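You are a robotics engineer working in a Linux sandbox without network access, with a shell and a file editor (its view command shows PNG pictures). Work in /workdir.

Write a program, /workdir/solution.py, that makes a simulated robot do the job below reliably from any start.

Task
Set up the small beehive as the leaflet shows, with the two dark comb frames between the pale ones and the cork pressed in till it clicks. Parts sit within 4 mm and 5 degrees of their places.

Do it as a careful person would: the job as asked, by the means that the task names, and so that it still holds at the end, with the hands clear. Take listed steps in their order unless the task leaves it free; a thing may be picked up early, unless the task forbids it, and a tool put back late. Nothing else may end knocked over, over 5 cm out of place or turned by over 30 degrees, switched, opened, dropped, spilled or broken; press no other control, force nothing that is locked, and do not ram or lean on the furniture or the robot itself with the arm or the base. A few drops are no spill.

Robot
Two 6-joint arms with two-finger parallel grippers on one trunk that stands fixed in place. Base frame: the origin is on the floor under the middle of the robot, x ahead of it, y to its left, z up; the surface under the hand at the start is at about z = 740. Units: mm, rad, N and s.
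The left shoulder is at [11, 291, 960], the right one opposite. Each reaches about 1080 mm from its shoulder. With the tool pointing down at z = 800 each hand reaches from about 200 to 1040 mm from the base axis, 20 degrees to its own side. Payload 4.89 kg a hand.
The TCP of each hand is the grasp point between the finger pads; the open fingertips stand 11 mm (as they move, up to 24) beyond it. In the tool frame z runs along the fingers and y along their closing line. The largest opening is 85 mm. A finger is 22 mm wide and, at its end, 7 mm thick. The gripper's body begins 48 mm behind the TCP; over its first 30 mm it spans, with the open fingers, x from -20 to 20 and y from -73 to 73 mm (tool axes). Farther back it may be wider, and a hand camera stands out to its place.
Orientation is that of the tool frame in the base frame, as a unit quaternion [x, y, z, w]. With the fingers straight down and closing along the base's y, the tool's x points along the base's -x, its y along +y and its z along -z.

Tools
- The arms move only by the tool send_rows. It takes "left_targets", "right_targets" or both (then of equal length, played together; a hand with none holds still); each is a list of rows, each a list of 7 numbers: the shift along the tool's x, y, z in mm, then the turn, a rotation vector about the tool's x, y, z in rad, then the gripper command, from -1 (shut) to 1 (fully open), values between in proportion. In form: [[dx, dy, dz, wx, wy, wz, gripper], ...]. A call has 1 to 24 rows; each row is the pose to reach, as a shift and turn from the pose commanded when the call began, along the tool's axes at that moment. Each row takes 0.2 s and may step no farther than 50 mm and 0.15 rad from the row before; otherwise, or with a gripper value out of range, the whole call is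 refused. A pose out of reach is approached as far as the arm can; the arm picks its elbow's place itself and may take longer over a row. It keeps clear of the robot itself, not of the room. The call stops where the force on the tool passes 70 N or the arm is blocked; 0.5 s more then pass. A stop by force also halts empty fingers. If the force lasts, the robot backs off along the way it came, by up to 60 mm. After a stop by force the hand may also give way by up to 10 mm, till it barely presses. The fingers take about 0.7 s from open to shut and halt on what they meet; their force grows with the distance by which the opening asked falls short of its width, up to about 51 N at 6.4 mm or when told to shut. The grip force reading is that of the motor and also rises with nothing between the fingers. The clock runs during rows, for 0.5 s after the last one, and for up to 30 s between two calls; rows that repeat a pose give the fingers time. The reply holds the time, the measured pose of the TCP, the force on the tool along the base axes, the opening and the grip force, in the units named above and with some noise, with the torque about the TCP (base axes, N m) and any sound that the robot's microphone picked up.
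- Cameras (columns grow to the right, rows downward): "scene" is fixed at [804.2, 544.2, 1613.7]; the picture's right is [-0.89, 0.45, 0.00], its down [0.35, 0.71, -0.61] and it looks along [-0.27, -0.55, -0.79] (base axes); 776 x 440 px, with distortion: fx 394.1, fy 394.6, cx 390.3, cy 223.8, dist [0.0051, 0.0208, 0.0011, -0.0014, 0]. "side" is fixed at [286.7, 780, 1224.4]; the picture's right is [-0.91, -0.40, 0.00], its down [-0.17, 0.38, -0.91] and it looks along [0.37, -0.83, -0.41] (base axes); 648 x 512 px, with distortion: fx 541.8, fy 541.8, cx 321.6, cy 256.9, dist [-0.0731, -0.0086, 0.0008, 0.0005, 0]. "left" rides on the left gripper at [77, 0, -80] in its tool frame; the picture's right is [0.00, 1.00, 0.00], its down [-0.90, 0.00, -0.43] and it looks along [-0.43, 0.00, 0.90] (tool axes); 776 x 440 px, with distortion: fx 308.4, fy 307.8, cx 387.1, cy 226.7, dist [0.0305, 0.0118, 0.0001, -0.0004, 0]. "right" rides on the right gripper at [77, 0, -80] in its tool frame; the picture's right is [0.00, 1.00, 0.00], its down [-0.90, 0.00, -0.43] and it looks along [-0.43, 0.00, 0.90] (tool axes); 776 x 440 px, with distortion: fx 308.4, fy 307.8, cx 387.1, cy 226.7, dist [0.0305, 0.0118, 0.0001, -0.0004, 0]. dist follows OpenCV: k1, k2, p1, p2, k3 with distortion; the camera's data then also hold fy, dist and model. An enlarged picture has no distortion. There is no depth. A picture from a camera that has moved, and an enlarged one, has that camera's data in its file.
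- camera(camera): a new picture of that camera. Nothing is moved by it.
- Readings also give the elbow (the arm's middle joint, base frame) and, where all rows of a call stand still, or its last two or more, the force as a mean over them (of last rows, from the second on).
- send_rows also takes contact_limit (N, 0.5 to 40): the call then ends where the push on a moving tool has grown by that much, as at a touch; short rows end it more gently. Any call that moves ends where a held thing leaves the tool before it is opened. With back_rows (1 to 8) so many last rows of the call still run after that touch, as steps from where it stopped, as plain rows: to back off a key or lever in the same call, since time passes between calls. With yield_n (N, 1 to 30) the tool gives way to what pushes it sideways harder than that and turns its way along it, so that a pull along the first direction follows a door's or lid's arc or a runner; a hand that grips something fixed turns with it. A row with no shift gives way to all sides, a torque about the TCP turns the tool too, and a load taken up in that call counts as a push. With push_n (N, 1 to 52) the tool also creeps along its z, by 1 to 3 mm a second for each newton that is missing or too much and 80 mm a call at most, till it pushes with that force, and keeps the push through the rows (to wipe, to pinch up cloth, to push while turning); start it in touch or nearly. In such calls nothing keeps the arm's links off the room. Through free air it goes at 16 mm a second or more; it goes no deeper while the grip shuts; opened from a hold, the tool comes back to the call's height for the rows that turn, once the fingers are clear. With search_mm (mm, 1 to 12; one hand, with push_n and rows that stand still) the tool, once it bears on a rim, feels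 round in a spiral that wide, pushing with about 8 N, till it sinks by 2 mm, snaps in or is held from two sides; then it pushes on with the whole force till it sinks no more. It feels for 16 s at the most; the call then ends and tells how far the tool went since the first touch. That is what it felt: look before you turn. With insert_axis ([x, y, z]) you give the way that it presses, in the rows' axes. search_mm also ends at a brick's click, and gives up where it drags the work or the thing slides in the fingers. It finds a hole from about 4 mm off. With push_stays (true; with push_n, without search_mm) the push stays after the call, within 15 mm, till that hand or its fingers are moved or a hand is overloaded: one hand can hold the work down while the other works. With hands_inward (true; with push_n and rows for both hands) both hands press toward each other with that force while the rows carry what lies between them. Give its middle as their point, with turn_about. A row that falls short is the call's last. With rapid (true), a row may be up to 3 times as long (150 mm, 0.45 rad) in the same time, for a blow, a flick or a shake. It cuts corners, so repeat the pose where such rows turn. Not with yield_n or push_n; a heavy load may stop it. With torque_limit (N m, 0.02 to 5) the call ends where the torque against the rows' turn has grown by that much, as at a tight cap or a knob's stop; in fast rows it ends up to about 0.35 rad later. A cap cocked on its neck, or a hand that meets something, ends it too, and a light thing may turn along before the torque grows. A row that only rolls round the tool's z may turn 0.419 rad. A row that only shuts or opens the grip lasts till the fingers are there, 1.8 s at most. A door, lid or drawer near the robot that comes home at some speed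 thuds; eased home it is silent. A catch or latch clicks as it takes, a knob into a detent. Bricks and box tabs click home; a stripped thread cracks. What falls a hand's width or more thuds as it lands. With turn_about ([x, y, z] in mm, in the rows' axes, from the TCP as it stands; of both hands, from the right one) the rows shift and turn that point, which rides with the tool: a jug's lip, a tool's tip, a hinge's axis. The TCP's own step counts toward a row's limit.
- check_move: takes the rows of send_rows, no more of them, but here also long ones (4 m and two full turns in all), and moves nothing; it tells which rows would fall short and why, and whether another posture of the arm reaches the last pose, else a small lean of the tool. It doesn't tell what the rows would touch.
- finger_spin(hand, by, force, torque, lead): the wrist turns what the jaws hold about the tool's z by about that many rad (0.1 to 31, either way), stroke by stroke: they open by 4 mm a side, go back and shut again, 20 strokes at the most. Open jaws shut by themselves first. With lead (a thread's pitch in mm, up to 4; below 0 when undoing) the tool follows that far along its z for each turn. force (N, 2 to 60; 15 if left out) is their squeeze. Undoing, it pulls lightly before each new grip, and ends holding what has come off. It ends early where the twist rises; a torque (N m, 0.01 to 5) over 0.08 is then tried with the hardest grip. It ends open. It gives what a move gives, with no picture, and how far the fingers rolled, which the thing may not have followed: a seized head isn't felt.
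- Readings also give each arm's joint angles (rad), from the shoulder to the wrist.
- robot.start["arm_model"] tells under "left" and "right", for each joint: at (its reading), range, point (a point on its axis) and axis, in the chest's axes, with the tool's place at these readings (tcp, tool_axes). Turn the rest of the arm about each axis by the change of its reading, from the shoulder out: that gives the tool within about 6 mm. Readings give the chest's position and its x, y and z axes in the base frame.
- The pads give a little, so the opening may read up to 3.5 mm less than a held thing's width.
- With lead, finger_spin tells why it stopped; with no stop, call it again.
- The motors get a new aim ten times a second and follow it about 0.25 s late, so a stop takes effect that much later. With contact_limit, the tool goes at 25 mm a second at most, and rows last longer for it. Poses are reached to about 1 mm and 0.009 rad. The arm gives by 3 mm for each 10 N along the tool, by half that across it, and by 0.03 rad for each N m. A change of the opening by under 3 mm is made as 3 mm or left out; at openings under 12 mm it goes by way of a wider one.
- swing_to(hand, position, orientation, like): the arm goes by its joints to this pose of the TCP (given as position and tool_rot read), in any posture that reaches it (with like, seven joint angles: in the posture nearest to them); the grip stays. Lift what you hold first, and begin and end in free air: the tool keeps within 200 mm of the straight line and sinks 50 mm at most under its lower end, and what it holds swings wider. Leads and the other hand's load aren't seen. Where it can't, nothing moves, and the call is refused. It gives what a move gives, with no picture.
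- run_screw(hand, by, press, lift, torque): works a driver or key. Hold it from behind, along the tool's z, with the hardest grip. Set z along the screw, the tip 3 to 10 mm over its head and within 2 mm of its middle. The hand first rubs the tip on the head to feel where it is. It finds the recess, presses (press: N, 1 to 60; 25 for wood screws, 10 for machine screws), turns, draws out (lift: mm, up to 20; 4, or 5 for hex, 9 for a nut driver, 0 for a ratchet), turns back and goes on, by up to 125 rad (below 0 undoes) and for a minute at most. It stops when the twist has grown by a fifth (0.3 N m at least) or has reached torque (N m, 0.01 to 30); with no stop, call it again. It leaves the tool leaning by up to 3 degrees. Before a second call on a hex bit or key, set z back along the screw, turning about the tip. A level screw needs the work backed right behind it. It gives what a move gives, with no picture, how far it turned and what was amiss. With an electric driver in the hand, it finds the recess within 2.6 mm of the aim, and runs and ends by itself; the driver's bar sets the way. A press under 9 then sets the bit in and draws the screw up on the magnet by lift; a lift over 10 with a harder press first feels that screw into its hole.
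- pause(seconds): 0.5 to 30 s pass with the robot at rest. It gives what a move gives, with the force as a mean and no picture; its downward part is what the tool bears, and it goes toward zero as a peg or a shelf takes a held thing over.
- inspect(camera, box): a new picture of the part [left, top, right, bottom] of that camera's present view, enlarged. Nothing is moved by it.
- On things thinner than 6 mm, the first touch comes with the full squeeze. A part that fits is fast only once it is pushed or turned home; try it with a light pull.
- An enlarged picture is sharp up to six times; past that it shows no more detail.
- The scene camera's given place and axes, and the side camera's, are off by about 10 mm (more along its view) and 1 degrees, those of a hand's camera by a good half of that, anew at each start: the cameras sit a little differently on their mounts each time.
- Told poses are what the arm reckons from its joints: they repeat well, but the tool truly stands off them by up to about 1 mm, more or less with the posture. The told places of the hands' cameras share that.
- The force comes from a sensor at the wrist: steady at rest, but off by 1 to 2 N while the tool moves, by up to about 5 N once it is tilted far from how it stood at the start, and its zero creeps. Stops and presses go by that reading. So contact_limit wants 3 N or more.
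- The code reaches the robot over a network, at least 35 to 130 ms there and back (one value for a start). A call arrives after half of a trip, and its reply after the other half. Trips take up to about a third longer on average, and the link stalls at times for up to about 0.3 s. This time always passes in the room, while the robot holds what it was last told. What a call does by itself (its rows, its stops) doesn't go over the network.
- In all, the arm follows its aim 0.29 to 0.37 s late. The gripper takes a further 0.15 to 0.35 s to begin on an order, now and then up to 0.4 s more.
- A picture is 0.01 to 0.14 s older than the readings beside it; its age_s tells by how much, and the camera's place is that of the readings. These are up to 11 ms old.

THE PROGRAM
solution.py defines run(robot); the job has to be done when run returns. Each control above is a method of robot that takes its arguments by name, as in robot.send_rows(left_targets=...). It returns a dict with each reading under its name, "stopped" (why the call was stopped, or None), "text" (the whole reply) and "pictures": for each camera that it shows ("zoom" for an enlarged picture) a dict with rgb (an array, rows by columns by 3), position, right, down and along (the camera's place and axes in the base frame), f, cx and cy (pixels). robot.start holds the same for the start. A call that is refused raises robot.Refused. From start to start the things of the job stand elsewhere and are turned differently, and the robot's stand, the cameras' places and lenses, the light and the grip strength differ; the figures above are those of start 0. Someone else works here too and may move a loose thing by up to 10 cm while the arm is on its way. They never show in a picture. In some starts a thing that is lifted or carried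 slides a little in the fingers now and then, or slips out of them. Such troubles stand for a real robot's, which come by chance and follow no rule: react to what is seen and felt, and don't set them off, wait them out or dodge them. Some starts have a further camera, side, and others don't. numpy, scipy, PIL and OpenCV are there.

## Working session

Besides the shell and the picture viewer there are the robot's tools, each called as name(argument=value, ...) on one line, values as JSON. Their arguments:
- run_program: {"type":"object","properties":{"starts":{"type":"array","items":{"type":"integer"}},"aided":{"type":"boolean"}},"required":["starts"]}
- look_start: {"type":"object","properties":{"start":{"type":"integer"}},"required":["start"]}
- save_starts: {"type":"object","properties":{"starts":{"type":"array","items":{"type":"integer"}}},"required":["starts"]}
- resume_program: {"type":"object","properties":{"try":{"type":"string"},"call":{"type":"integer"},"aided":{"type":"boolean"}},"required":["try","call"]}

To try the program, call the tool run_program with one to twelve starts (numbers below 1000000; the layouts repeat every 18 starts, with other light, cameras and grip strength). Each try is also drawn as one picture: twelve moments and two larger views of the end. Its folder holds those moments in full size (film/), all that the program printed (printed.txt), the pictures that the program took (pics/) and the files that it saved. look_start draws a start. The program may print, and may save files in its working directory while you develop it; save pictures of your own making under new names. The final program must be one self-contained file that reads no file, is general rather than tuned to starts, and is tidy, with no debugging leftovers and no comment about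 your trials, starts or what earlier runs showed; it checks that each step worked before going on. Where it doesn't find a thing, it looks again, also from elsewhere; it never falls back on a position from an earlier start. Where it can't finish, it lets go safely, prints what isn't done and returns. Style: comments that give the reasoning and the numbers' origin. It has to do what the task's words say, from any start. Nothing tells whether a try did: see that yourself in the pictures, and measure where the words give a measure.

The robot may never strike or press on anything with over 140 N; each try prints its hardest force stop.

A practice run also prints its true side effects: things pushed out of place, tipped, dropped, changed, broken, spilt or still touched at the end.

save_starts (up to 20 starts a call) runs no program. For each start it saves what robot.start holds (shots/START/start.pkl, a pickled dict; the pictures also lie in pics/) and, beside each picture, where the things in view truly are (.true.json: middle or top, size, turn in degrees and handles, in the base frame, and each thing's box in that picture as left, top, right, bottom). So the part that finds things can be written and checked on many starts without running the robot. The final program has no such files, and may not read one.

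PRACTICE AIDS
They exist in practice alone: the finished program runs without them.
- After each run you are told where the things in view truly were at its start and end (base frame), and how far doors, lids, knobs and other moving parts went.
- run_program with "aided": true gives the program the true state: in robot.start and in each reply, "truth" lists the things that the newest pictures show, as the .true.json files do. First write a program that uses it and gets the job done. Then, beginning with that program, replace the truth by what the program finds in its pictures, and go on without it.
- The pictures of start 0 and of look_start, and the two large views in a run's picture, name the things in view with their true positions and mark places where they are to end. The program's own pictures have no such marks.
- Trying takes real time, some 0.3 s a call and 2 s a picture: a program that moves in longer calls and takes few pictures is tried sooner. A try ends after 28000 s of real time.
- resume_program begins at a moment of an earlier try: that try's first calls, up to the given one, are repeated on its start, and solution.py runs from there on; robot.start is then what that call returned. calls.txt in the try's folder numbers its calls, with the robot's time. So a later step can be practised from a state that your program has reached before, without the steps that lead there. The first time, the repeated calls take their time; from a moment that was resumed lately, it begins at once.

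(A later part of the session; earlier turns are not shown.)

```bash
cd /workdir && cat src/40_motion.py src/50_scene.py
```

```text
# ---------------------------------------------------------------------------
# The arms.
# ---------------------------------------------------------------------------

DOWN = turn(y=np.pi)
# From robot.start['arm_model'], for the left arm; the right one has the chest's axes mirrored.
SHOULDER = np.array([60.0, 420.0, 0.0])
UPPER_ARM, FOREARM, WRIST_ASIDE, WRIST_LINK, WRIST_TO_TCP = 425.0, 392.0, 134.0, 100.0, 242.0
ROLL_RANGE, WRIST_RADIUS = 3.054, 62.0
# check_move tells that the arm meets the trunk when its elbow folds farther than this.
ELBOW_RANGE = 2.77
FULLY_OPEN = 85.0


class Setback(Exception):
    """A step went otherwise than planned; it is begun again from a fresh look."""


def upright(x, y, z, yaw):
    """The pose of a tool that points down; at yaw 0 its camera looks away from the robot."""
    return shift(x, y, z) @ turn(z=yaw) @ DOWN


def lean_and_yaw(pose):
    """A tool's orientation as a yaw about the vertical, followed by a lean (rotation vector)."""
    axis = np.cross(-UP, pose[:3, 2])
    lean = axis / (norm(axis) + 1e-12) * np.arctan2(norm(axis), -pose[2, 2])
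    return lean, heading(turn(*-lean) @ pose @ DOWN)


def nearest_angle(angle, to):
    return to + (angle - to + np.pi) % (2 * np.pi) - np.pi


class Posture:
    """The elbow-up posture that reaches a pose.

    `spare` is the least angle left to a joint's end or a singularity (below 0: out of reach),
    `yaw` the tool's yaw as the wrist has to wind to it, `wrist` the centres of its housings.
    """

    def __init__(self, arm, pose):
        tool = inv(arm.chest) @ pose
        x, z = tool[:3, 0], tool[:3, 2]
        centre = tool[:3, 3] - WRIST_TO_TCP * z - SHOULDER
        pan = np.arctan2(centre[1], centre[0]) + np.arcsin(min(1, WRIST_ASIDE / norm(centre[:2])))
        normal = np.array([-np.sin(pan), np.cos(pan), 0])
        link = np.cross(z, normal)
        off_singular = np.arcsin(min(1, norm(link)))
        link /= norm(link)
        joints = np.array([centre, centre - WRIST_LINK * link,
                           centre - WRIST_LINK * link + WRIST_ASIDE * normal])
        bend = (norm(joints[2]) ** 2 - UPPER_ARM ** 2 - FOREARM ** 2) / (2 * UPPER_ARM * FOREARM)
        elbow = np.arccos(bend) if abs(bend) < 1 else 1 - abs(bend)
        self.roll = np.arctan2(np.cross(link, x) @ z, -link @ x)
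        self.spare = min(elbow - 0.1, ELBOW_RANGE - elbow, off_singular - 0.2,
                         ROLL_RANGE - abs(self.roll))
        self.yaw = nearest_angle(lean_and_yaw(pose)[1], arm.sign * (self.roll + pan))
        self.wrist = place(arm.chest, joints + SHOULDER)


class Line:
    """A straight move of the TCP. A wound one turns the way round that the wrist can follow."""

    def __init__(self, arm, start, end, wound=False):
        (lean0, yaw0), (lean1, yaw1) = lean_and_yaw(start), lean_and_yaw(end)
        if wound:
            yaw0, yaw1 = Posture(arm, start).yaw, Posture(arm, end).yaw
        else:
            yaw1 = nearest_angle(yaw1, yaw0)
        self.start = np.r_[start[:3, 3], lean0, yaw0]
        self.change = np.r_[end[:3, 3], lean1, yaw1] - self.start
        # A row may go 50 mm and 0.15 rad.
        angle = norm(self.change[3:6]) + abs(self.change[6])
        self.rows = max(norm(self.change[:3]) / 46, angle / 0.135)

    def at(self, share):
        v = self.start + share * self.change
        return shift(*v[:3]) @ turn(*v[3:6]) @ turn(z=v[6]) @ DOWN


class Arm:
    """One arm with its gripper and camera, and its latest readings."""

    def __init__(self, robot, side):
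        self.robot, self.side, self.sign = robot, side, 1 if side == 'left' else -1
        self.chest = shift(*robot.start['chest position'])
        self.chest[:3, :3] = np.array(robot.start['chest axes']).T * [1, self.sign, 1]
        self.read(robot.start)
        self.aim, self.opening = self.pose, FULLY_OPEN
        self.partner, self.mount = None, np.eye(4)
        self.table, self.view, self.camera, self.heard = None, None, None, ''
        self.held, self.grasp, self.held_width, self.used = None, None, None, None

    def read(self, reply):
        self.pose = shift(*reply[self.side + '_position'])
        self.pose[:3, :3] = Rotation.from_quat(reply[self.side + '_tool_rot']).as_matrix()
        self.width = reply[self.side + '_gripper_width']

    def send(self, poses, **options):
        """One call. Its rows count from the commanded pose, which isn't told. The joints
        move in steps of 0.1 degrees, so a measured pose lies up to 0.7 mm off the commanded
        one, and `aim` follows the measurements only by a third each time."""
        back, grip = inv(self.aim), 2 * self.opening / FULLY_OPEN - 1
        rows = [[float(v) for v in (*(back @ p)[:3, 3], *rotvec(back @ p), grip)] for p in poses]
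        try:
            reply = self.robot.send_rows(**{self.side + '_targets': rows}, **options)
        except self.robot.Refused as refusal:
            self.aim = self.pose
            raise Setback(f'a move was refused: {refusal}') from None
        for arm in (self, self.partner):
            arm.read(reply)
        self.heard += str(reply.get('heard', ''))
        off = inv(poses[-1]) @ self.pose
        if reply['stopped'] or 'push_n' in options or norm(off[:3, 3]) > 3:
            self.aim = self.pose
        else:
            self.aim = poses[-1] @ motion(np.r_[off[:3, 3], rotvec(off)] / 3)
        if self.held:
            self.held.pose = self.pose @ self.grasp
        # The fingers go on pressing, so they close up as soon as their part is gone.
        for arm in (self, self.partner):
            if arm.held and arm.width < arm.held_width - min(5, arm.held_width / 2):
                lost, arm.held = arm.held, None
                lost.astray = True
                raise Setback(f'the {lost.name} slipped out of the fingers')
        return reply

    def move(self, end, wound=False, **options):
        """A straight move through free air, eased in and out so that a held part isn't jerked."""
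        line = Line(self, self.aim, end, wound)
        calls = int(line.rows // 20) + 1
        for call in range(calls):
            steps = np.r_[0.4, np.ones(max(0, int(np.ceil(line.rows / calls - 1.1)))), 0.5, 0.2, 0]
            shares = (call + steps.cumsum() / steps.sum()) / calls
            reply = self.send([line.at(share) for share in shares], **options)
            if reply['stopped']:
                raise Setback(f'the {self.side} arm was stopped: {reply["stopped"]}')
        if gap(self.pose, end)[0] > 8:
            raise Setback(f'the {self.side} arm fell short')

    def sidle(self, end):
        """A slow move close by other things, which ends at any touch."""
        self.move(end, contact_limit=10)

    def feel(self, end, careful=np.inf, limit=5):
        """Move on until something is touched; tells whether that happened.

        A stop takes effect 0.3 s late, so the first and last `careful` mm go in rows of 1.5 mm,
        which keeps the overshoot to about 7 N.
        """
        line = Line(self, self.aim, end)
        length, marks = max(norm(line.change[:3]), 0.1), [0]
        while marks[-1] < length:
            free = marks[-1] >= careful and length - marks[-1] > careful + 4
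            marks.append(min(length, marks[-1] + (5 if free else 1.5)))
        for first in range(1, len(marks), 24):
            poses = [line.at(mark / length) for mark in marks[first:first + 24]]
            if self.send(poses, contact_limit=limit)['stopped']:
                return True
        return False

    def grip(self, opening):
        """Set the fingers and wait for them; they take up to 0.75 s to begin."""
        self.opening = float(np.clip(opening, 0, FULLY_OPEN))
        self.send([self.aim] * 4)

    def take(self, thing, width):
        self.grip(0)
        # The pads give by up to 3.5 mm.
        if not -4.5 < self.width - width < 1.5:
            raise Setback(f'the grip on the {thing.name} is {self.width:.0f} mm wide')
        self.held, self.grasp, self.held_width = thing, inv(self.pose) @ thing.pose, self.width

    def release(self):
        """Open by 2 mm a side; there is no room for more between the frames."""
        self.held = None
        self.grip(self.width + 4)

    def toward(self, end):
        """Move toward a pose, as far as the joints allow."""
        poses = map(Line(self, self.pose, end).at, np.linspace(1, 0, 11))
        self.move(next((pose for pose in poses if Posture(self, pose).spare > 0.02), self.pose))

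    def back_off(self, distance):
        self.toward(self.pose @ shift(z=-distance))

    def look(self):
        """A fresh picture; `inspect` gives it without distortion."""
        rows, columns = self.robot.start['pictures'][self.side]['rgb'].shape[:2]
        reply = self.robot.inspect(camera=self.side, box=[0, 0, columns, rows])
        picture = reply['pictures']['zoom']
        if self.table is None:
            self.table = table_colour(picture['rgb'])
        # What lies within 1 mm of a pad is lost in its shadow.
        hands = [(hand_model(max(0, round(a.width) - 2)), a.pose) for a in (self, self.partner)]
        self.view = View(picture, self.mount, self.table, hands)
        self.camera = inv(self.pose) @ self.view.told
        return self.view

    def foresee(self, pose, opening):
        """The camera's field of view as it would be at a pose; the picture in it is stale."""
        view = copy(self.view)
        view.pose, view.near = pose @ self.camera @ self.mount, [(hand_model(round(opening)), pose)]
        return view


# ---------------------------------------------------------------------------
# The scene: where things are, and how an arm gets about among them.
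# ---------------------------------------------------------------------------

class Thing:
    """Something on the table. `rests` are the poses about the origin that it may be found in.
    It is `astray` if it has to be looked for, and `fallen` if it was then found lying anyhow."""

    def __init__(self, name, model, rests=()):
        self.name, self.rests = name, rests
        self.model, self.usual_model, self.fallen_model = model, model, FALLEN.get(model, model)
        self.surface = surface_points(model.solids)
        self.pose, self.astray, self.fallen = None, False, False

    @property
    def middle(self):
        return place(self.pose, self.model.middle)


def levelled(pose):
    """The pose of a thing that stands on the table, without the small tilt of a fit."""
    return shift(*pose[:2, 3], TABLE_Z) @ turn(z=heading(pose))


def over(spot, yaw):
    """The tool's pose that has a spot in the middle of its picture, clear of the fingers."""
    return spot @ upright(0, 0, 190, yaw) @ shift(x=50)


def raised(pose, slant, inward, z):
    """A waypoint over a pose. It keeps only a share (`slant`) of the tool's lean and, far out,
    lies nearer to the robot, as the arm may reach no farther up otherwise."""
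    (x, y, height), (lean, yaw) = pose[:3, 3], lean_and_yaw(pose)
    return (shift(x - inward * (x > 600), y, max(z, height))
            @ turn(*slant * lean) @ turn(z=yaw) @ DOWN)


DETOURS = list(product((1, 0), (0, 80, 200), (900, 950, 1000, 1050, 1110, 1180)))
# Places to look from, as (x, y, yaw in degrees) for the left hand; the right one mirrors them.
# From 410 mm up, a strip of 400 x 1000 mm is in view before the fingers, so the first two
# span an arm's half of the table.
LOOKOUTS = ((600, 470, -90), (600, 150, -90), (470, 300, 0), (700, 350, 0), (620, 250, 90),
            (720, 100, 130))
# Here an arm waits for the other, which may have to reach across to all the things on its side.
PARKING = (450, 660, -60)
LOOKOUT_Z = 1150.0
# Steps aside (tool axes) that show a spot from directions some 40 degrees apart.
TRIANGLE = ((0, -130), (110, 0), (0, 130))
# A right fit finds over 80 % of the outline in sight, a wrong one seldom 70 %.
GOOD_FIT, SURE_FIT = 0.75, 0.92


class Scene:
    def __init__(self, robot):
        self.arms = left, right = Arm(robot, 'left'), Arm(robot, 'right')
        left.partner, right.partner = right, left
        self.box = Thing('hive box', BOX, spins())
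        self.leaflet = Thing('leaflet', LEAFLET, [shift(z=TABLE_Z) @ turn(z=a * DEG)
                                                  for a in range(-130, -49, 8)])
        self.stand = Thing('stand', STAND, spins(through=180))
        self.rack = Thing('rack', RACK)
        self.things, self.table = [self.box, self.leaflet, self.stand, self.rack], WORKSPACE

    def others(self, thing):
        return [(t.model, t.pose) for t in self.things if t.pose is not None and t is not thing]

    def hidden(self, point, eye, thing=None):
        """Whether something, other than this thing, stands between a point and the eye."""
        return any(model.hides(place(inv(at), [point]), place(inv(at), eye))[0]
                   for model, at in self.others(thing))

    # Finding things

    def search(self, thing, view, guesses=None, freedom=STANDING):
        """The best sound fit of the thing in a picture, away from all that is known already."""
        others = self.others(thing)

        def allowed(points):
            if thing is self.leaflet:
                # The white wall along the table's edge looks just like its foot.
                return (self.table.distance(points) < -100) & (points[:, 0] > self.box.pose[0, 3])
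            free = self.table.distance(points) < 10
            for model, pose in others:
                local = place(inv(pose), points)
                if model is not RACK and model is not LEAFLET:
                    free &= ((local < model.low - 5) | (local > model.high + 5))[:, :2].any(1)
            return free

        if guesses is None:
            guesses = [pose for _, pose in colour_search(view, thing.model, thing.rests, allowed)]
        if thing.model in (BOX, GATE):
            # Their outlines look much alike from either end.
            guesses += [about_middle(thing.model, g, turn(z=np.pi)) for g in guesses]
        fits = [Fit([view], thing.model, guess, freedom, others=others) for guess in guesses]
        fits = [fit for fit in fits if fit.quality > GOOD_FIT and fit.cover > 0.45
                and allowed(place(fit.pose, thing.model.middle)[None])[0]]
        return max(fits, key=lambda fit: fit.quality * fit.cover, default=None)

    def finds(self, thing, views, guesses=None):
        """The thing's fits in several pictures, best first."""
        fits = filter(None, (self.search(thing, view, guesses) for view in views))
        return sorted(fits, key=lambda fit: -fit.quality * fit.cover)

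    def locate(self, thing, views):
        """Take the best find in one of the pictures that the others bear out."""
        # The leaflet's foot is a mere strip, which slides along itself unless its ends show.
        slides = range(-220, 221, 20) if thing is self.leaflet else [0]
        for find in self.finds(thing, views):
            # From farther than 620 mm, edges are too often lost in the blur.
            middle = place(find.pose, thing.model.middle)
            near = [v for v in views if v is find.edges[0].view or norm(v.eye - middle) < 620]
            fit = max((Fit(near, thing.model, find.pose @ shift(x), STANDING, None,
                           self.others(thing), 6) for x in slides),
                      key=lambda fit: fit.support - fit.missed)
            if fit.quality > GOOD_FIT - 0.15:
                thing.pose = fit.pose
                return True
        return False

    def locate_anyhow(self, thing, views, guesses=()):
        """Find a thing in any attitude: roughly in these pictures, then from close by."""
        model, others = thing.fallen_model, self.others(thing)
        fit, amiss = fit_anyhow(views, model, others, self.table, guesses)
        if fit.quality > 0.35 and amiss < 8:
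            close = list(islice(self.circle(shift(*place(fit.pose, model.middle))), 3))
            fit, amiss = fit_anyhow(close or views, model, others, self.table, [fit.pose])
            # Among other things and in their shade, a right fit may find only half its outline.
            # One that is beyond doubt may reach into a neighbour, which was then pushed aside.
            sure = fit.quality > GOOD_FIT and fit.cover > 0.5
            if fit.quality > 0.47 and fit.cover > 0.25 and amiss < (8 if sure else 3.5):
                thing.model, thing.pose, thing.fallen = model, fit.pose, True
        return thing.pose is not None

    def refit(self, thing, view, freedom=STANDING, about=None, reaches=(6, 10, 24)):
        """Update a known pose from a picture; gives the fit, if the thing was seen.

        Under half its outline, right where it was, is enough to confirm it: an edge is easily
        lost against a like colour, the more so in a heap. A far reach can land on a neighbour's
        edge, so it is tried only in doubt, and has to do clearly better.
        """
        def fit(sigma, reach):
            found = Fit([view], thing.model, thing.pose, sigma, about, self.others(thing), reach)
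            return found.quality * (found.support >= 20), found

        quality, best = fit(np.minimum(freedom, NEARBY), 4)
        for reach in reaches:
            if quality < SURE_FIT and not thing.fallen:
                farther = fit(freedom, reach)
                if farther[0] > max(0.55, quality + (0.04 if farther[0] > GOOD_FIT else 0.2)):
                    quality, best = farther
        if quality <= (0.3 if thing.fallen else 0.45):
            return None
        thing.pose = best.pose
        return best

    def lookout(self, arm, spot):
        x, y, yaw = spot
        return upright(x, arm.sign * y, LOOKOUT_Z, arm.sign * yaw * DEG)

    def look_from(self, arm, poses):
        """Pictures from one pose after the other, for as long as the caller wants more."""
        for pose in poses:
            if self.rate(arm, [pose], FULLY_OPEN) > -np.inf and not arm.held:
                arm.opening = FULLY_OPEN
                self.go(arm, pose)
                yield arm.look()

    def look_around(self, arms):
        for spot, arm in product(LOOKOUTS, arms):
            yield from self.look_from(arm, [self.lookout(arm, spot)])

    def hover(self, spot, yaws):
        """Look down on a spot (a level pose) with one hand after the other, the handiest first."""
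        options = [(arm, [over(spot, yaw)]) for arm, yaw in product(self.arms, yaws)]
        for arm, poses in sorted(options, key=lambda option: -self.rate(*option, FULLY_OPEN)):
            yield from ((arm, view) for view in self.look_from(arm, poses))

    def circle(self, spot):
        """Three pictures of a spot, from far enough apart to tell depth. More come from behind."""
        def merit(option):
            arm, poses = option
            hidden = [self.hidden(spot[:3, 3], (pose @ arm.camera)[:3, 3]) for pose in poses]
            return self.rate(arm, poses, FULLY_OPEN) - sum(hidden)

        options = [(arm, [over(spot, yaw) @ shift(*aside) for aside in TRIANGLE])
                   for arm, yaw in product(self.arms, np.arange(8) * np.pi / 4) if not arm.held]
        options.sort(key=merit, reverse=True)
        yield from self.look_from(*options[0])
        yield from self.look_from(*next(
            option for option in options if gap(option[1][1], options[0][1][1])[1] > 2))

    def calibrate(self, arm, far_view):
        """Find how the arm's camera truly sits, from pictures of the box.

        The wrist rolls through half a turn between three close pictures, so a wrong mount would
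        show the box in three places. Two of them face the long walls, which tells the entrance
        side. The far picture adds the camera's turn about the tool's axis.
        """
        box = levelled(self.box.pose)
        poses = [over(box @ shift(z=RIM_Z), a * np.pi / 2) for a in range(4)]
        middle = min((0, 2), key=lambda a: abs(Posture(arm, poses[a]).roll))
        views = []
        for pose in sorted([poses[middle - 1], poses[middle], poses[middle + 1]],
                           key=lambda pose: Posture(arm, pose).roll):
            # Half a turn may end just past the wrist's stop.
            excess = max(0, abs(Posture(arm, pose).roll) - ROLL_RANGE + 0.25)
            self.go(arm, pose @ turn(z=arm.sign * np.sign(Posture(arm, pose).roll) * excess))
            views.append(arm.look())

        def white_found(fits):
            return sum(e.colours.tolist().count('white') for fit in fits for e in fit.edges)

        fits = max(([Fit([view], BOX, box @ turn(z=twist), FREE, reach=24) for view in views]
                    for twist in (0, np.pi)), key=white_found)
        if min(fit.quality for fit in fits) < 0.6:
            raise Setback('the box was not where it had been seen')
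        box = levelled(fits[1].pose)
        far = Fit([far_view], BOX, box, FREE, reach=16)
        edges = [fit.edges[0] for fit in fits + [far] if fit.quality > 0.6]

        def misfit(x):
            return np.concatenate([e.misfit(box @ motion(x[6:]), e.view.told @ motion(x[:6]))
                                   for e in edges])

        # The mount is told to about 6 mm, 10 mm along its view, and 0.6 degrees.
        x, sigma = np.zeros(12), np.r_[6, 6, 10, [0.012] * 3, 50, 50, 0.3, 0.002, 0.002, 0.5]
        for scale in (8, 2, 0.6):
            x = solve(misfit, x, sigma, scale)
        if np.percentile(abs(misfit(x)), 80) > 0.8:
            raise Setback('the pictures of the box disagree')
        arm.mount, self.box.pose = motion(x[:6]), box @ motion(x[6:])
        return views

    # Getting about

    def clearance(self, arm, pose, opening, ignore=()):
        """The least distance from the wrist, the hand and what it holds to the things, the room
        and the other hand, up to 40 mm. Either arm may be in `ignore`, like a thing."""
        points, wrist = place(pose, hand_points(round(opening))), Posture(arm, pose).wrist
        least = min(40, wrist[:, 2].min() - WRIST_RADIUS - TABLE_Z)
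        if arm.held and arm.held not in ignore:
            held = place(pose @ arm.grasp, arm.held.surface)
            points, least = np.vstack([points, held]), min(least, held[:, 2].min() - TABLE_Z)
        obstacles = [(t.model, t.pose) for t in self.things
                     if t.pose is not None and t is not arm.held and t not in ignore]
        obstacles += [(TRUNK, arm.chest), (WALL, shift(self.table.corners[:, 0].max()))]
        if arm.partner not in ignore:
            obstacles.append((whole_hand(round(arm.partner.width)), arm.partner.pose))
        for model, at in obstacles:
            back = inv(at)
            local = place(back, points)
            local = local[((local > model.low - least) & (local < model.high + least)).all(1)]
            least = min(least, model.distance(local).min(initial=least),
                        model.distance(place(back, wrist)).min() - WRIST_RADIUS)
        return least

    def rate(self, arm, poses, opening=None, ignore=()):
        """How well an arm suits these poses: 0.35 rad to its limits are plenty, and so are 15 mm
        round the hand, if its `opening` is given. Then less winding and reaching is better."""
        postures = [Posture(arm, pose) for pose in poses]
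        spare, clear = min(p.spare for p in postures), 15
        if spare < 0.08:
            return -np.inf
        for pose in poses if opening is not None else ():
            clear = min(clear, self.clearance(arm, pose, opening, [arm.partner, *ignore]))
            if clear < 1:
                return -np.inf
        effort = sum(abs(p.roll) + p.wrist[0, 1] * -arm.sign / 200 for p in postures) / len(poses)
        return min(spare / 0.35, 1) + np.log(clear / 15) / 2 - 0.1 * effort

    def route_clearance(self, arm, stops, enough):
        """The least clearance along a route; it ends early at one that isn't `enough`."""
        least = 40.0
        for start, end in zip([arm.pose] + stops, stops):
            line = Line(arm, start, end, wound=True)
            for share in np.linspace(0, 1, int(line.rows * 1.5) + 2)[1:]:
                pose = line.at(share)
                if Posture(arm, pose).spare < 0:
                    return -np.inf
                least = min(least, self.clearance(arm, pose, arm.opening))
                if least <= enough:
                    return least
        return least

    def go(self, arm, end, alone=True):
        """Move to a pose by the most direct route that keeps 30 mm from all things, or as much
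        as its ends do. The other arm is parked first, unless the two work together."""
        if alone:
            self.park(arm.partner)
        wanted = min(32, *(self.clearance(arm, p, arm.opening) for p in (arm.pose, end))) - 2
        routes = [[end]] + [[raised(arm.pose, *detour), raised(end, *detour), end]
                            for detour in DETOURS]
        best, clearest = None, min(2, wanted)
        for route in routes:
            clear = self.route_clearance(arm, route, clearest)
            if clear > clearest:
                best, clearest = route, clear
            if clear >= wanted:
                best = route
                break
        if best is None:
            raise Setback(f'no clear way for the {arm.side} arm')
        for stop in best:
            if gap(arm.pose, stop)[0] > 2 or gap(arm.pose, stop)[1] > DEG:
                arm.move(stop, wound=True)

    def park(self, arm):
        if gap(arm.pose, self.lookout(arm, PARKING))[0] > 10:
            self.go(arm, self.lookout(arm, PARKING), alone=False)
```

```bash
cd /workdir && cat src/55_parts.py; sed -n 1,300p src/60_task.py
```

```text
# ---------------------------------------------------------------------------
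# The parts: how each is gripped, and where it goes.
# ---------------------------------------------------------------------------

X, Y, Z = np.eye(3)


class Grip:
    """A way to hold a part where it is `width` wide: the tool's pose in the part's frame. The
    fingers come with `room` mm on each side; `drawback` counts against it when one is chosen."""

    def __init__(self, pose, width, room, drawback):
        self.pose, self.width, self.opening, self.drawback = pose, width, width + 2 * room, drawback


def pinches(spots, width, way, across, depths=(0,), swings=(0,), cants=(0,), rooms=(9,),
            drawback=0):
    """The grips that come along `way` and close along `across`, with the camera on either side.

    They are swung about the closing line and canted against it (degrees), and the fingertips
    end one of `depths` beyond one of `spots`. In each list, the first is liked best.
    """
    attitude, grips = np.eye(4), []
    attitude[:3, :3] = np.array([np.cross(across, way), across, way]).T
    for spot, depth, swing, cant, room, roll in product(spots, depths, swings, cants, rooms,
                                                        (0, np.pi)):
        pose = (shift(*spot) @ attitude @ turn(y=swing * DEG) @ turn(x=cant * DEG) @ turn(z=roll)
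                @ shift(z=depth - fingertips(width)))
        amiss = (norm(np.subtract(spot, spots[0])) / 4 + depths[0] - depth + 2 * abs(cant)
                 + rooms[0] - room)
        grips.append(Grip(pose, width, room, drawback + amiss / 40))
    return grips


def presses(spots, widths, across):
    """The fingertips standing on either of two opposite faces of a part, as far apart as may be."""
    way, grips = np.subtract(*spots) / norm(np.subtract(*spots)), []
    for (spot, side), width in product(zip(spots, (-1, 1)), widths):
        grips += pinches([spot], width, side * way, across, (-2, -6), both_ways(20), rooms=(0,),
                         drawback=(widths[0] - width) / 50)
    return grips


def both_ways(*values):
    return [0] + [side * value for value in values for side in (1, -1)]


def all_round(step):
    """Closing lines across a round part."""
    return [np.array([np.cos(a), np.sin(a), 0]) for a in np.arange(0, 180, step) * DEG]


class Part(Thing):
    """A thing to be built in, at one of its `seats` (box frame), which are alike but for a turn.

    It is put in with one of `grips`, or with one of `odd_grips` if it has fallen or stands in
    a corner. `first_grips` only serve to pick it up and pass it to the other hand. With
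    `drags`, the fingertips stand on it, to draw it over the table.
    It is lined up at each of `checks`, heights above the seat that lie a few mm over an edge on
    which it could catch, and is carried to `entry` (box axes) from the first of them.
    The fingertips go no lower than `finger_floor` (box frame).
    """

    def __init__(self, name, model, rests, seat, checks, grips, odd_grips, first_grips=(),
                 drags=(), turns=2, entry=(0, 0, 30), finger_floor=0.0):
        super().__init__(name, model, rests)
        self.grips, self.odd_grips, self.first_grips = grips, odd_grips, first_grips
        self.drags, self.checks, self.finger_floor = drags, checks, finger_floor
        self.entry = shift(*entry) @ shift(z=checks[0])
        self.seats = [seat @ turn(z=2 * np.pi * k / turns) for k in range(turns)]
        self.seat, self.home, self.done = None, None, False

    def admits(self, grip):
        """Whether the open hand keeps clear of the part itself."""
        hand, points = whole_hand(round(grip.opening)), hand_points(round(grip.opening))
        return min(self.model.distance(place(grip.pose, points)).min(),
                   hand.distance(place(inv(grip.pose), self.surface)).min()) > 1


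def frame_part(name, model, notch_x):
    # The grip is 18 mm deep, as a part may slide in it; deeper, the fingers get too thick for
    # the 14 mm between two frames. Only 7 mm lie between the first notch's frame and the liner:
    # that frame is let go when the fingertips are 1 mm over the liner, and sinks the last bit.
    by_bar = pinches([(0, 0, 74)], 22, -Z, X)
    askew = pinches([(0, y, 86) for y in both_ways(20)], 22, -Z, X, (10, 4), both_ways(20),
                    rooms=(9, 2))
    # Lying flat, it offers only the ends of its bar; on edge, whichever side is up.
    first = []
    for side, face in product((-1, 1), repeat=2):
        first += pinches([(0, side * y, 86) for y in (72, 76)], 12, face * X, Z, (7, 2),
                         both_ways(20, 40), both_ways(10), (9, 3))
    for side in (-1, 1):
        first += pinches([(0, side * 60, 86)], 22, -side * Y, X, (8,), both_ways(30, 50),
                         rooms=(9, 3))
        first += pinches([(0, side * 52, z) for z in (40, 10)], 21, -side * Y, X, (10,),
                         both_ways(25, 50), rooms=(9, 3))
    first += pinches([(0, y, 7) for y in both_ways(35)], 21, Z, X, (10,), both_ways(35, 55),
                     rooms=(9, 3))
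    seat_z = NOTCH_Z - 80
    return Part(name, model, spins(shift(z=RACK_HANG_Z), 180, 10), shift(notch_x, 0, seat_z),
                (RIM_Z - seat_z + 8, RIM_Z - NOTCH_Z + 3), by_bar, askew, first,
                presses([(11, 0, 86), (-11, 0, 86)], (85, 60), Y),
                finger_floor=LEDGE_Z + 1 if notch_x == NOTCH_X[0] else 0)


def feeder_part():
    # Lying on its side, its bar is reached through the mouth by a leaning hand; the less that
    # leans, the less of the 22 mm fingers gets in. They keep 2 mm from the walls, 38 mm apart.
    slanting = []
    for swing, side in product((25, 33, 41, 49, 57, 65), (-1, 1)):
        sin, cos = np.sin(swing * DEG), np.cos(swing * DEG)
        up = 19 - 13 / cos
        slanting += pinches([(side * up, 0, 100)], 12, -Z, Y, [(16.5 + up - 11 * cos) / sin],
                            [side * swing], rooms=(9, 3), drawback=swing / 60)
    outside = pinches([(0, 0, 10)], 42, Z, X, (12,), both_ways(35, 55))
    for side in (-1, 1):
        outside += pinches([(0, side * 53, z) for z in (50, 20)], 43, -side * Y, X, (12,),
                           both_ways(25, 50), rooms=(9, 3))
    return Part('feeder', FEEDER, spins(through=180), shift(BAY_X, 0, FLOOR_Z),
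                (RIM_Z - FLOOR_Z + 10, LEDGE_Z - FLOOR_Z + 3),
                pinches([(0, 0, 76)], 12, -Z, Y), slanting, outside,
                presses([(22, 0, 50), (-22, 0, 50)], (85, 60), Y))


def gate_part():
    # The hand leans away from the wall. Its camera sees the guides only from the knob's side.
    by_knob = pinches([(0, -17, 69)], 22, -Z, X, swings=(12,))
    by_knob[0].drawback = 1
    knob_up = pinches([(0, -19, 78)], 22, -Z, X, (7, 4), (30, 45, 60, 90), rooms=(9, 3))
    # It mostly lies on its knob, 74.5 degrees from upright. Then only its back can be got at, and
    # that has to go against the box: one hand picks it up by the edges, the other takes the knob.
    first = pinches([(0, -2, z) for z in (38, 30, 46)], 40, -Z, X, (9, 6, 2.5),
                    np.arange(-48.5, -310, -13), both_ways(3, 8), (9, 3))
    for side in (-1, 1):
        first += pinches([(side * 10, -2, 35)], 4, -side * X, Y, (6,), both_ways(25, 50),
                         rooms=(9, 4))
    return Part('gate', GATE, spins(shift(y=42, z=3.5) @ turn(x=74.5 * DEG)),
                shift(GUIDES_X, WALL_Y - 0.3, FLOOR_Z), (GUIDES_TOP_Z - FLOOR_Z + 4,),
                by_knob, knob_up, first, presses([(0, 0, 36), (0, -4, 36)], (30,), Z),
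                turns=1, entry=(0, -20, 15))


def board_part():
    # Gripped along its length, the board lets the camera look past its edge at the rim.
    by_collar = pinches([(0, 0, 9.5)], 44, -Z, X)
    askew = [grip for across in all_round(30)
             for grip in pinches([(0, 0, 17)], 44, -Z, across, (7, 3), both_ways(20), rooms=(9, 3))]
    by_edge = [grip for inward, far in ((X, 94), (-X, 94), (Y, 62), (-Y, 62))
               for grip in pinches([4 * Z - far * inward], 8, inward, Z, (15, 8),
                                   both_ways(25, 50))]
    return Part('crown board', BOARD, spins(through=180), shift(z=LEDGE_Z), (RIM_Z - LEDGE_Z + 4,),
                by_collar, askew, by_edge)


def cork_part():
    by_head, askew, first = [], [], []
    for across in all_round(15):
        by_head += pinches([(0, 0, 8)], 34, -Z, across)
        askew += pinches([(0, 0, 19)], 34, -Z, across, (6,), both_ways(20), rooms=(9, 3))
        # On its side or its head, it is passed on: the two pairs of fingers cross on its rim.
        first += pinches([(0, 0, 19)], 34, -Z, across, (6, -2.5),
                         both_ways(55, 70, 90, 125, 145)[1:], rooms=(9, 3))
        for side in (-1, 1):
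            first += pinches([(0, 0, 13)], 26, side * across, Z, (4,), rooms=(9, 3), drawback=0.5)
    return Part('cork', CORK, spins(through=1), shift(z=LEDGE_Z + 12), (16,),
                by_head, askew, first, turns=8, finger_floor=LEDGE_Z + 24 + 1)


def roof_part():
    askew = pinches([(x, 0, 82) for x in both_ways(25)], 18, -Z, Y, (10, 6), both_ways(25, 45))
    return Part('roof', ROOF, spins(through=180), shift(z=108), (RIM_Z - 108 + 6,),
                pinches([(0, 0, 70)], 18, -Z, Y), askew)


def parts():
    """The parts in the leaflet's order."""
    return [frame_part('first pale frame', PALE_FRAME, NOTCH_X[0]),
            frame_part('second pale frame', PALE_FRAME, NOTCH_X[3]),
            frame_part('first dark frame', DARK_FRAME, NOTCH_X[1]),
            frame_part('second dark frame', DARK_FRAME, NOTCH_X[2]),
            feeder_part(), gate_part(), board_part(), cork_part(), roof_part()]


# ---------------------------------------------------------------------------
# The job.
# ---------------------------------------------------------------------------

# How freely a held part may sit, along the tool's axes: the pads fix its y and two of its
# turns, but it may slide along them and swing about the closing line.
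IN_HAND = np.array([8, 0.7, 8, 0.006, 0.15, 0.01])
# The two arms and their cameras agree on a part's place to about 2 mm and a degree.
PASSED_ON = np.array([3, 3, 3, 0.02, 0.02, 0.02])
# A part is first looked at from this far back, where the fingers don't hide it.
STAND_OFF = 110.0
# The hands meet this high, in the middle, and this far in from the table's near edge.
MEETING_Z, MEETING_IN = 1000.0, 170.0
# Where a part catches, it is offered again so far aside (box axes), in steps within its play.
NUDGES = ((0, 0), (0, 0.5), (0, -0.5), (0.7, 0), (-0.7, 0), (0, 1.1), (0, -1.1))
# Where a part hides the box, it is first held so far aside and up (box axes) for a look.
GLANCES = [(0, 0, 0)] + [(far * np.cos(a), far * np.sin(a), 20) for far in (50, 110, 190)
                         for a in np.arange(8) * np.pi / 4]
# Things are known to about 1 mm and the arm is true to 1 mm, so this clearance is scant.
TIGHT = 3.0
ATTEMPTS = 8
# Leaning farther, the hand's body meets the table before its fingers reach a part on it.
MOST_LEAN = 68 * DEG
# Where room for a part is looked for, from where it is.
AROUND = [(0, 0)] + [(far * np.cos(a), far * np.sin(a))
                     for far in (30, 50, 80, 120, 170, 230, 300, 380)
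                     for a in np.arange(16) * np.pi / 8]
# Under the fingertips a part turns only while it slides: by 30 degrees in 40 mm at the most.
HAUL_STEP = np.array([40, 40, 30 * DEG])
ALONG_X = (-np.pi / 2, np.pi / 2)  # the yaws at which the fingers close along a spot's x


def best_of(options, trouble='there is no way'):
    """The option, given as (score, ...), with the highest score."""
    score, *best = max(options, key=lambda option: option[0], default=[-np.inf])
    if score == -np.inf:
        raise Setback(trouble)
    return best


@contextmanager
def supposed(thing, pose):
    """Plan for a while as if a thing were at another pose."""
    real, thing.pose = thing.pose, pose
    try:
        yield
    finally:
        thing.pose = real


def meetings(spot, giver, first, second):
    """Poses of a part at which the two hands on it form a V, each on its own side."""
    a, b = -first.pose[:3, 2], -second.pose[:3, 2]
    if abs(a @ b) > 0.9:
        return []
    up, across = (a + b) / norm(a + b), giver.sign * (a - b) / norm(a - b)
    attitude = np.eye(4)
    attitude[:3, :3] = np.cross(across, up), across, up
    return [spot @ turn(z=yaw * DEG) @ turn(x=tilt * DEG) @ attitude @ shift(*-second.pose[:3, 3])
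            for yaw, tilt in product(both_ways(30), both_ways(15))]


class Job(Scene):
    def __init__(self, robot):
        super().__init__(robot)
        self.parts = parts()
        self.things += self.parts
        self.frames, self.dark = self.parts[:4], self.parts[2:4]
        self.feeder, self.gate, self.board, self.cork, self.roof = self.parts[4:]

    # Taking stock

    def survey(self):
        """Calibrate both cameras, and find all things."""
        views = []
        for arm in self.arms:
            own = []
            for view in self.look_around([arm]):
                own.append(view)
                self.table = table_top(views + own)
                # Before the calibration the table may seem 8 mm and half a degree off.
                fit = self.search(self.box, view, freedom=np.array([50, 50, 8, 0.01, 0.01, 0.5]))
                if fit and len(own) > 1:
                    self.box.pose = fit.pose
                    own += self.calibrate(arm, view)
                    break
            else:
                raise Setback(f'the {arm.side} hand does not find the box')
            for view in own:
                view.pose = view.told @ arm.mount
            views += own
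        self.table = table_top(views)
        # The large and plain things come first, as they may hide or mimic the others.
        wanted = (self.roof, self.feeder, self.leaflet, self.rack, self.board, self.gate,
                  self.stand, self.cork)
        for batch in chain([views], ([view] for view in self.look_around(self.arms))):
            for thing in wanted:
                if thing.pose is None:
                    self.find_rack(batch) if thing is self.rack else self.locate(thing, batch)
                # The gate is so light and lopsided that it may lie anyhow.
                if thing is self.gate and thing.pose is None and batch is views:
                    self.locate_anyhow(thing, views)
            if all(thing.pose is not None for thing in wanted):
                return
        if self.rack.pose is None:
            raise Setback('the frames are not to be found')

    def find_rack(self, views):
        """The frames are hard to tell from the rack's wood but from straight above. A dark one
        shows where to look."""
        for find in self.finds(self.dark[0], views)[:3]:
            spot = levelled(find.pose) @ shift(z=RACK_HANG_Z + DARK_FRAME.high[2])
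            for _, view in islice(self.hover(spot, ALONG_X), 2):
                if self.read_rack(view, find.pose):
                    return

    def read_rack(self, view, dark_guess):
        """Find the four slots in a row, about a dark frame, that hold two frames of each kind."""
        dark = max((Fit([view], DARK_FRAME, dark_guess, STANDING, reach=r) for r in (6, 10, 24)),
                   key=lambda fit: fit.quality)
        slots = {k: dark.pose @ shift(RACK_PITCH * k) for k in range(-3, 4)}
        quality = {(k, model): Fit([view], model, slots[k], NEARBY / 2, reach=4).quality
                   for k, model in product(slots, (PALE_FRAME, DARK_FRAME))}
        worst, row = max((min(quality[k, frame.model] for k, frame in zip(row, self.frames)), row)
                         for first in range(-3, 1) for row in permutations(range(first, first + 4)))
        if dark.quality < GOOD_FIT or worst < 0.55:
            return False
        for k, frame in zip(row, self.frames):
            frame.pose = slots[k]
        self.rack.pose = levelled(dark.pose @ shift(RACK_PITCH * np.mean(row)))
        return True

    def see_box(self, view, reaches=(6, 10, 24)):
        """Measure the box anew, as far as it is in sight."""
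        seen = self.refit(self.box, view, reaches=reaches)
        if not seen and view.shows(BOX, self.box.pose, self.others(self.box))[1].sum() > 30:
            self.box.astray = bool(reaches)
            raise Setback('the box is not where it was')
        self.follow_box()

    def follow_box(self):
        for part in self.parts:
            if part.done:
                part.pose = self.box.pose @ part.seat

    def box_sight(self, arm, part, pose, grip):
        """How well the camera would see the box past a part that is held at `pose`, from 0 to 1.
        It takes edges both along and across the box to place it; 12 points of each are ample."""
        others = [(t.model, pose if t is part else t.pose) for t in self.things
                  if t is part or (t.pose is not None and t is not self.box)]
        view = arm.foresee(pose @ grip.pose, grip.width)
        index, outline, _ = view.shows(BOX, self.box.pose, others)
        return min(1, abs(BOX.tangents[index[outline], :2]).sum(0).min() / 12)

    # Planning

    def takings(self, part, arm, grips):
        """The ways for an arm to pick a part up where it lies, as (score, grip); the plain grips
        and the upright hands come first."""
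        leans = [np.arccos(np.clip(-part.pose[2, :3] @ grip.pose[:3, 2], -1, 1)) for grip in grips]
        for lean, grip in sorted(zip(leans, grips), key=lambda way: way[0] / 3 + way[1].drawback):
            pick = part.pose @ grip.pose
            # The arm is true to about 1 mm, so the fingertips stay 2 mm over the table.
            if (lean < MOST_LEAN and place(pick, hand_points(grip.width))[:, 2].min() > TABLE_Z + 2
                    and part.admits(grip)):
                poses = [pick @ shift(z=-back) for back in (0, 20, 50, STAND_OFF)]
                poses += [shift(z=up) @ pick for up in (40, part.model.high[2] + 50)]
                score = self.rate(arm, poses, grip.opening, [part]) - lean / 3 - grip.drawback
                if score > -np.inf:
                    yield score, grip

    def least_height(self, part, tool, opening):
        """How high a tool has to stay over this pose, for the fingers to keep off their floor."""
        hand = place(inv(self.box.pose) @ tool, hand_points(round(opening)))
        return part.finger_floor - hand[:, 2].min()

    def putting(self, part, arm, grip):
        """The seat that suits this arm and grip best, as (score, seat)."""
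        options = []
        for seat in part.seats:
            put, above = self.box.pose @ seat @ grip.pose, self.box.pose @ part.entry @ seat
            put = shift(z=max(0, self.least_height(part, put, grip.width) + 1)) @ put
            # The usual grips are known to fit, though with next to no room.
            opening = None if grip in part.grips else grip.width + 4
            score = min(self.rate(arm, [put], opening, [part]),
                        self.rate(arm, [above @ grip.pose], grip.width, [part]))
            if score > -np.inf:
                options.append((score + self.box_sight(arm, part, above, grip) / 2, seat))
        return max(options, key=lambda option: option[0], default=(-np.inf, None))

    def passings(self, part, giver, first):
        """The ways to pass a part on, as (score, the other hand's grip, the part's pose)."""
        options, taker = [], giver.partner
        spot = shift(np.clip(self.table.corners[:, 0].min() + MEETING_IN, 500, 660), 0, MEETING_Z)
        for second in part.grips:
            fingers = place(inv(first.pose) @ second.pose, hand_points(round(second.opening)))
            clear = whole_hand(round(first.width + 7)).distance(fingers).min()
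            if clear > 5:
                score = self.putting(part, taker, second)[0] - second.drawback + min(clear / 15, 1)
                for pose in meetings(spot, giver, first, second):
                    giving, taking = ([pose @ grip.pose @ shift(z=-back) for back in (0, STAND_OFF)]
                                      for grip in (first, second))
                    options.append((score + self.rate(giver, giving, first.width, [part])
                                    + self.rate(taker, taking, second.opening, [part]),
                                    second, pose))
        return options

    def ways(self, part, arm, grips):
        """The pickings from which a part can get to its seat, as (score, arm, grip)."""
        for score, grip in self.takings(part, arm, grips):
            onward = self.passings(part, arm, grip) if grips is part.first_grips else [
                self.putting(part, arm, grip)]
            score += max((way[0] for way in onward), default=-np.inf)
            if score > -np.inf:
                yield score, arm, grip

    def plan(self, part):
        """The arm and the grip to pick a part up with, that suit the whole way best, if any do."""
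        for grips in (part.grips, part.odd_grips, part.first_grips):
            options = [way for arm in self.arms for way in islice(self.ways(part, arm, grips), 20)]
            if options:
                return max(options, key=lambda option: option[0])[1:]
        return None

    def room(self, part, plan):
        """The clearance round the hand as it picks a part up."""
        if plan is None:
            return 0
        arm, grip = plan
        return self.clearance(arm, part.pose @ grip.pose, grip.opening, [part, arm.partner])

    def leeway(self, part, pose):
        """How far a part at this pose keeps from all other things. Its middle has to lie 60 mm
        farther than that from the table's edge."""
        points, middle = place(pose, part.surface), place(pose, part.model.middle)
        least = -self.table.distance(middle) - 60
        for model, at in self.others(part):
            local = place(inv(at), points)
            if ((local > model.low - 40) & (local < model.high + 40)).all(1).any():
                least = min(least, model.distance(local).min())
            corners = place(inv(pose) @ at, model.corners)
            if norm(corners - part.model.middle, axis=1).min() < part.model.radius + 40:
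                least = min(least, part.model.distance(corners).min())
        return least

    def free_places(self, part, attitudes, margin):
        """Poses at which a part lies on the table this far from all else, the nearest first."""
        start = part.middle[:2]
        for aside, attitude in product(AROUND, attitudes):
            middle = place(attitude, part.model.middle)
            lowest = place(attitude, part.model.corners)[:, 2].min()
            pose = shift(*(start + aside - middle[:2]), TABLE_Z - lowest) @ attitude
            if self.leeway(part, pose) > margin:
                yield pose

    def settings(self, part, arm, grip, attitude, margin):
        """The free places at which an arm can set a part down with this grip, the nearest first."""
        attitudes = [turn(z=yaw * DEG) @ attitude
                     for yaw in [*both_ways(30, 60, 90, 120, 150), 180]]
        for pose in self.free_places(part, attitudes, margin):
            with supposed(part, pose):
                reachable = any(self.takings(part, arm, [grip]))
            if reachable:
                yield pose

    def clearing(self, part, blocker):
        """For a part that hems another in: (arm, grip, a pose at which it no longer does)."""
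        with supposed(blocker, None):
            plan = self.plan(part)
            if self.room(part, plan) < TIGHT:
                return None
        hand = place(part.pose @ plan[1].pose, hand_points(round(plan[1].opening)))
        taking = self.plan(blocker)
        if taking and taking[1] in blocker.grips:
            for pose in self.settings(blocker, *taking, blocker.pose, 10):
                if blocker.model.distance(place(inv(pose), hand)).min() > 20:
                    return *taking, pose
        return None

    def stagings(self, part):
        """For a part that can be picked up but not put in with that grip, the ways to set it down
        for a better one, in its usual rest or else as it lies: (the room then, arm, grip, pose)."""
        takings = [(score, arm, grip) for arm in self.arms for score, grip in islice(
            self.takings(part, arm, [*part.grips, *part.odd_grips, *part.first_grips]), 20)]
        for _, arm, grip in sorted(takings, key=lambda taking: -taking[0])[:3]:
            for attitude in (part.rests[0], part.pose):
                if (attitude @ grip.pose)[2, 2] < -np.cos(MOST_LEAN):
                    for pose in islice(self.settings(part, arm, grip, attitude, 20), 0, 700, 7):
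                        with supposed(part, pose):
                            room = self.room(part, self.plan(part))
                        if room > 2 * TIGHT:
                            yield room, arm, grip, pose

    def within_reach(self, part):
        """Whether some grip gets at a part, with room to spare."""
        return any(self.room(part, (arm, grip)) > 2 * TIGHT for arm in self.arms
                   for _, grip in self.takings(part, arm, [*part.odd_grips, *part.first_grips]))

    def pressings(self, part, start, end):
        """The ways to draw a part from one pose to another, as (score, arm, press)."""
```

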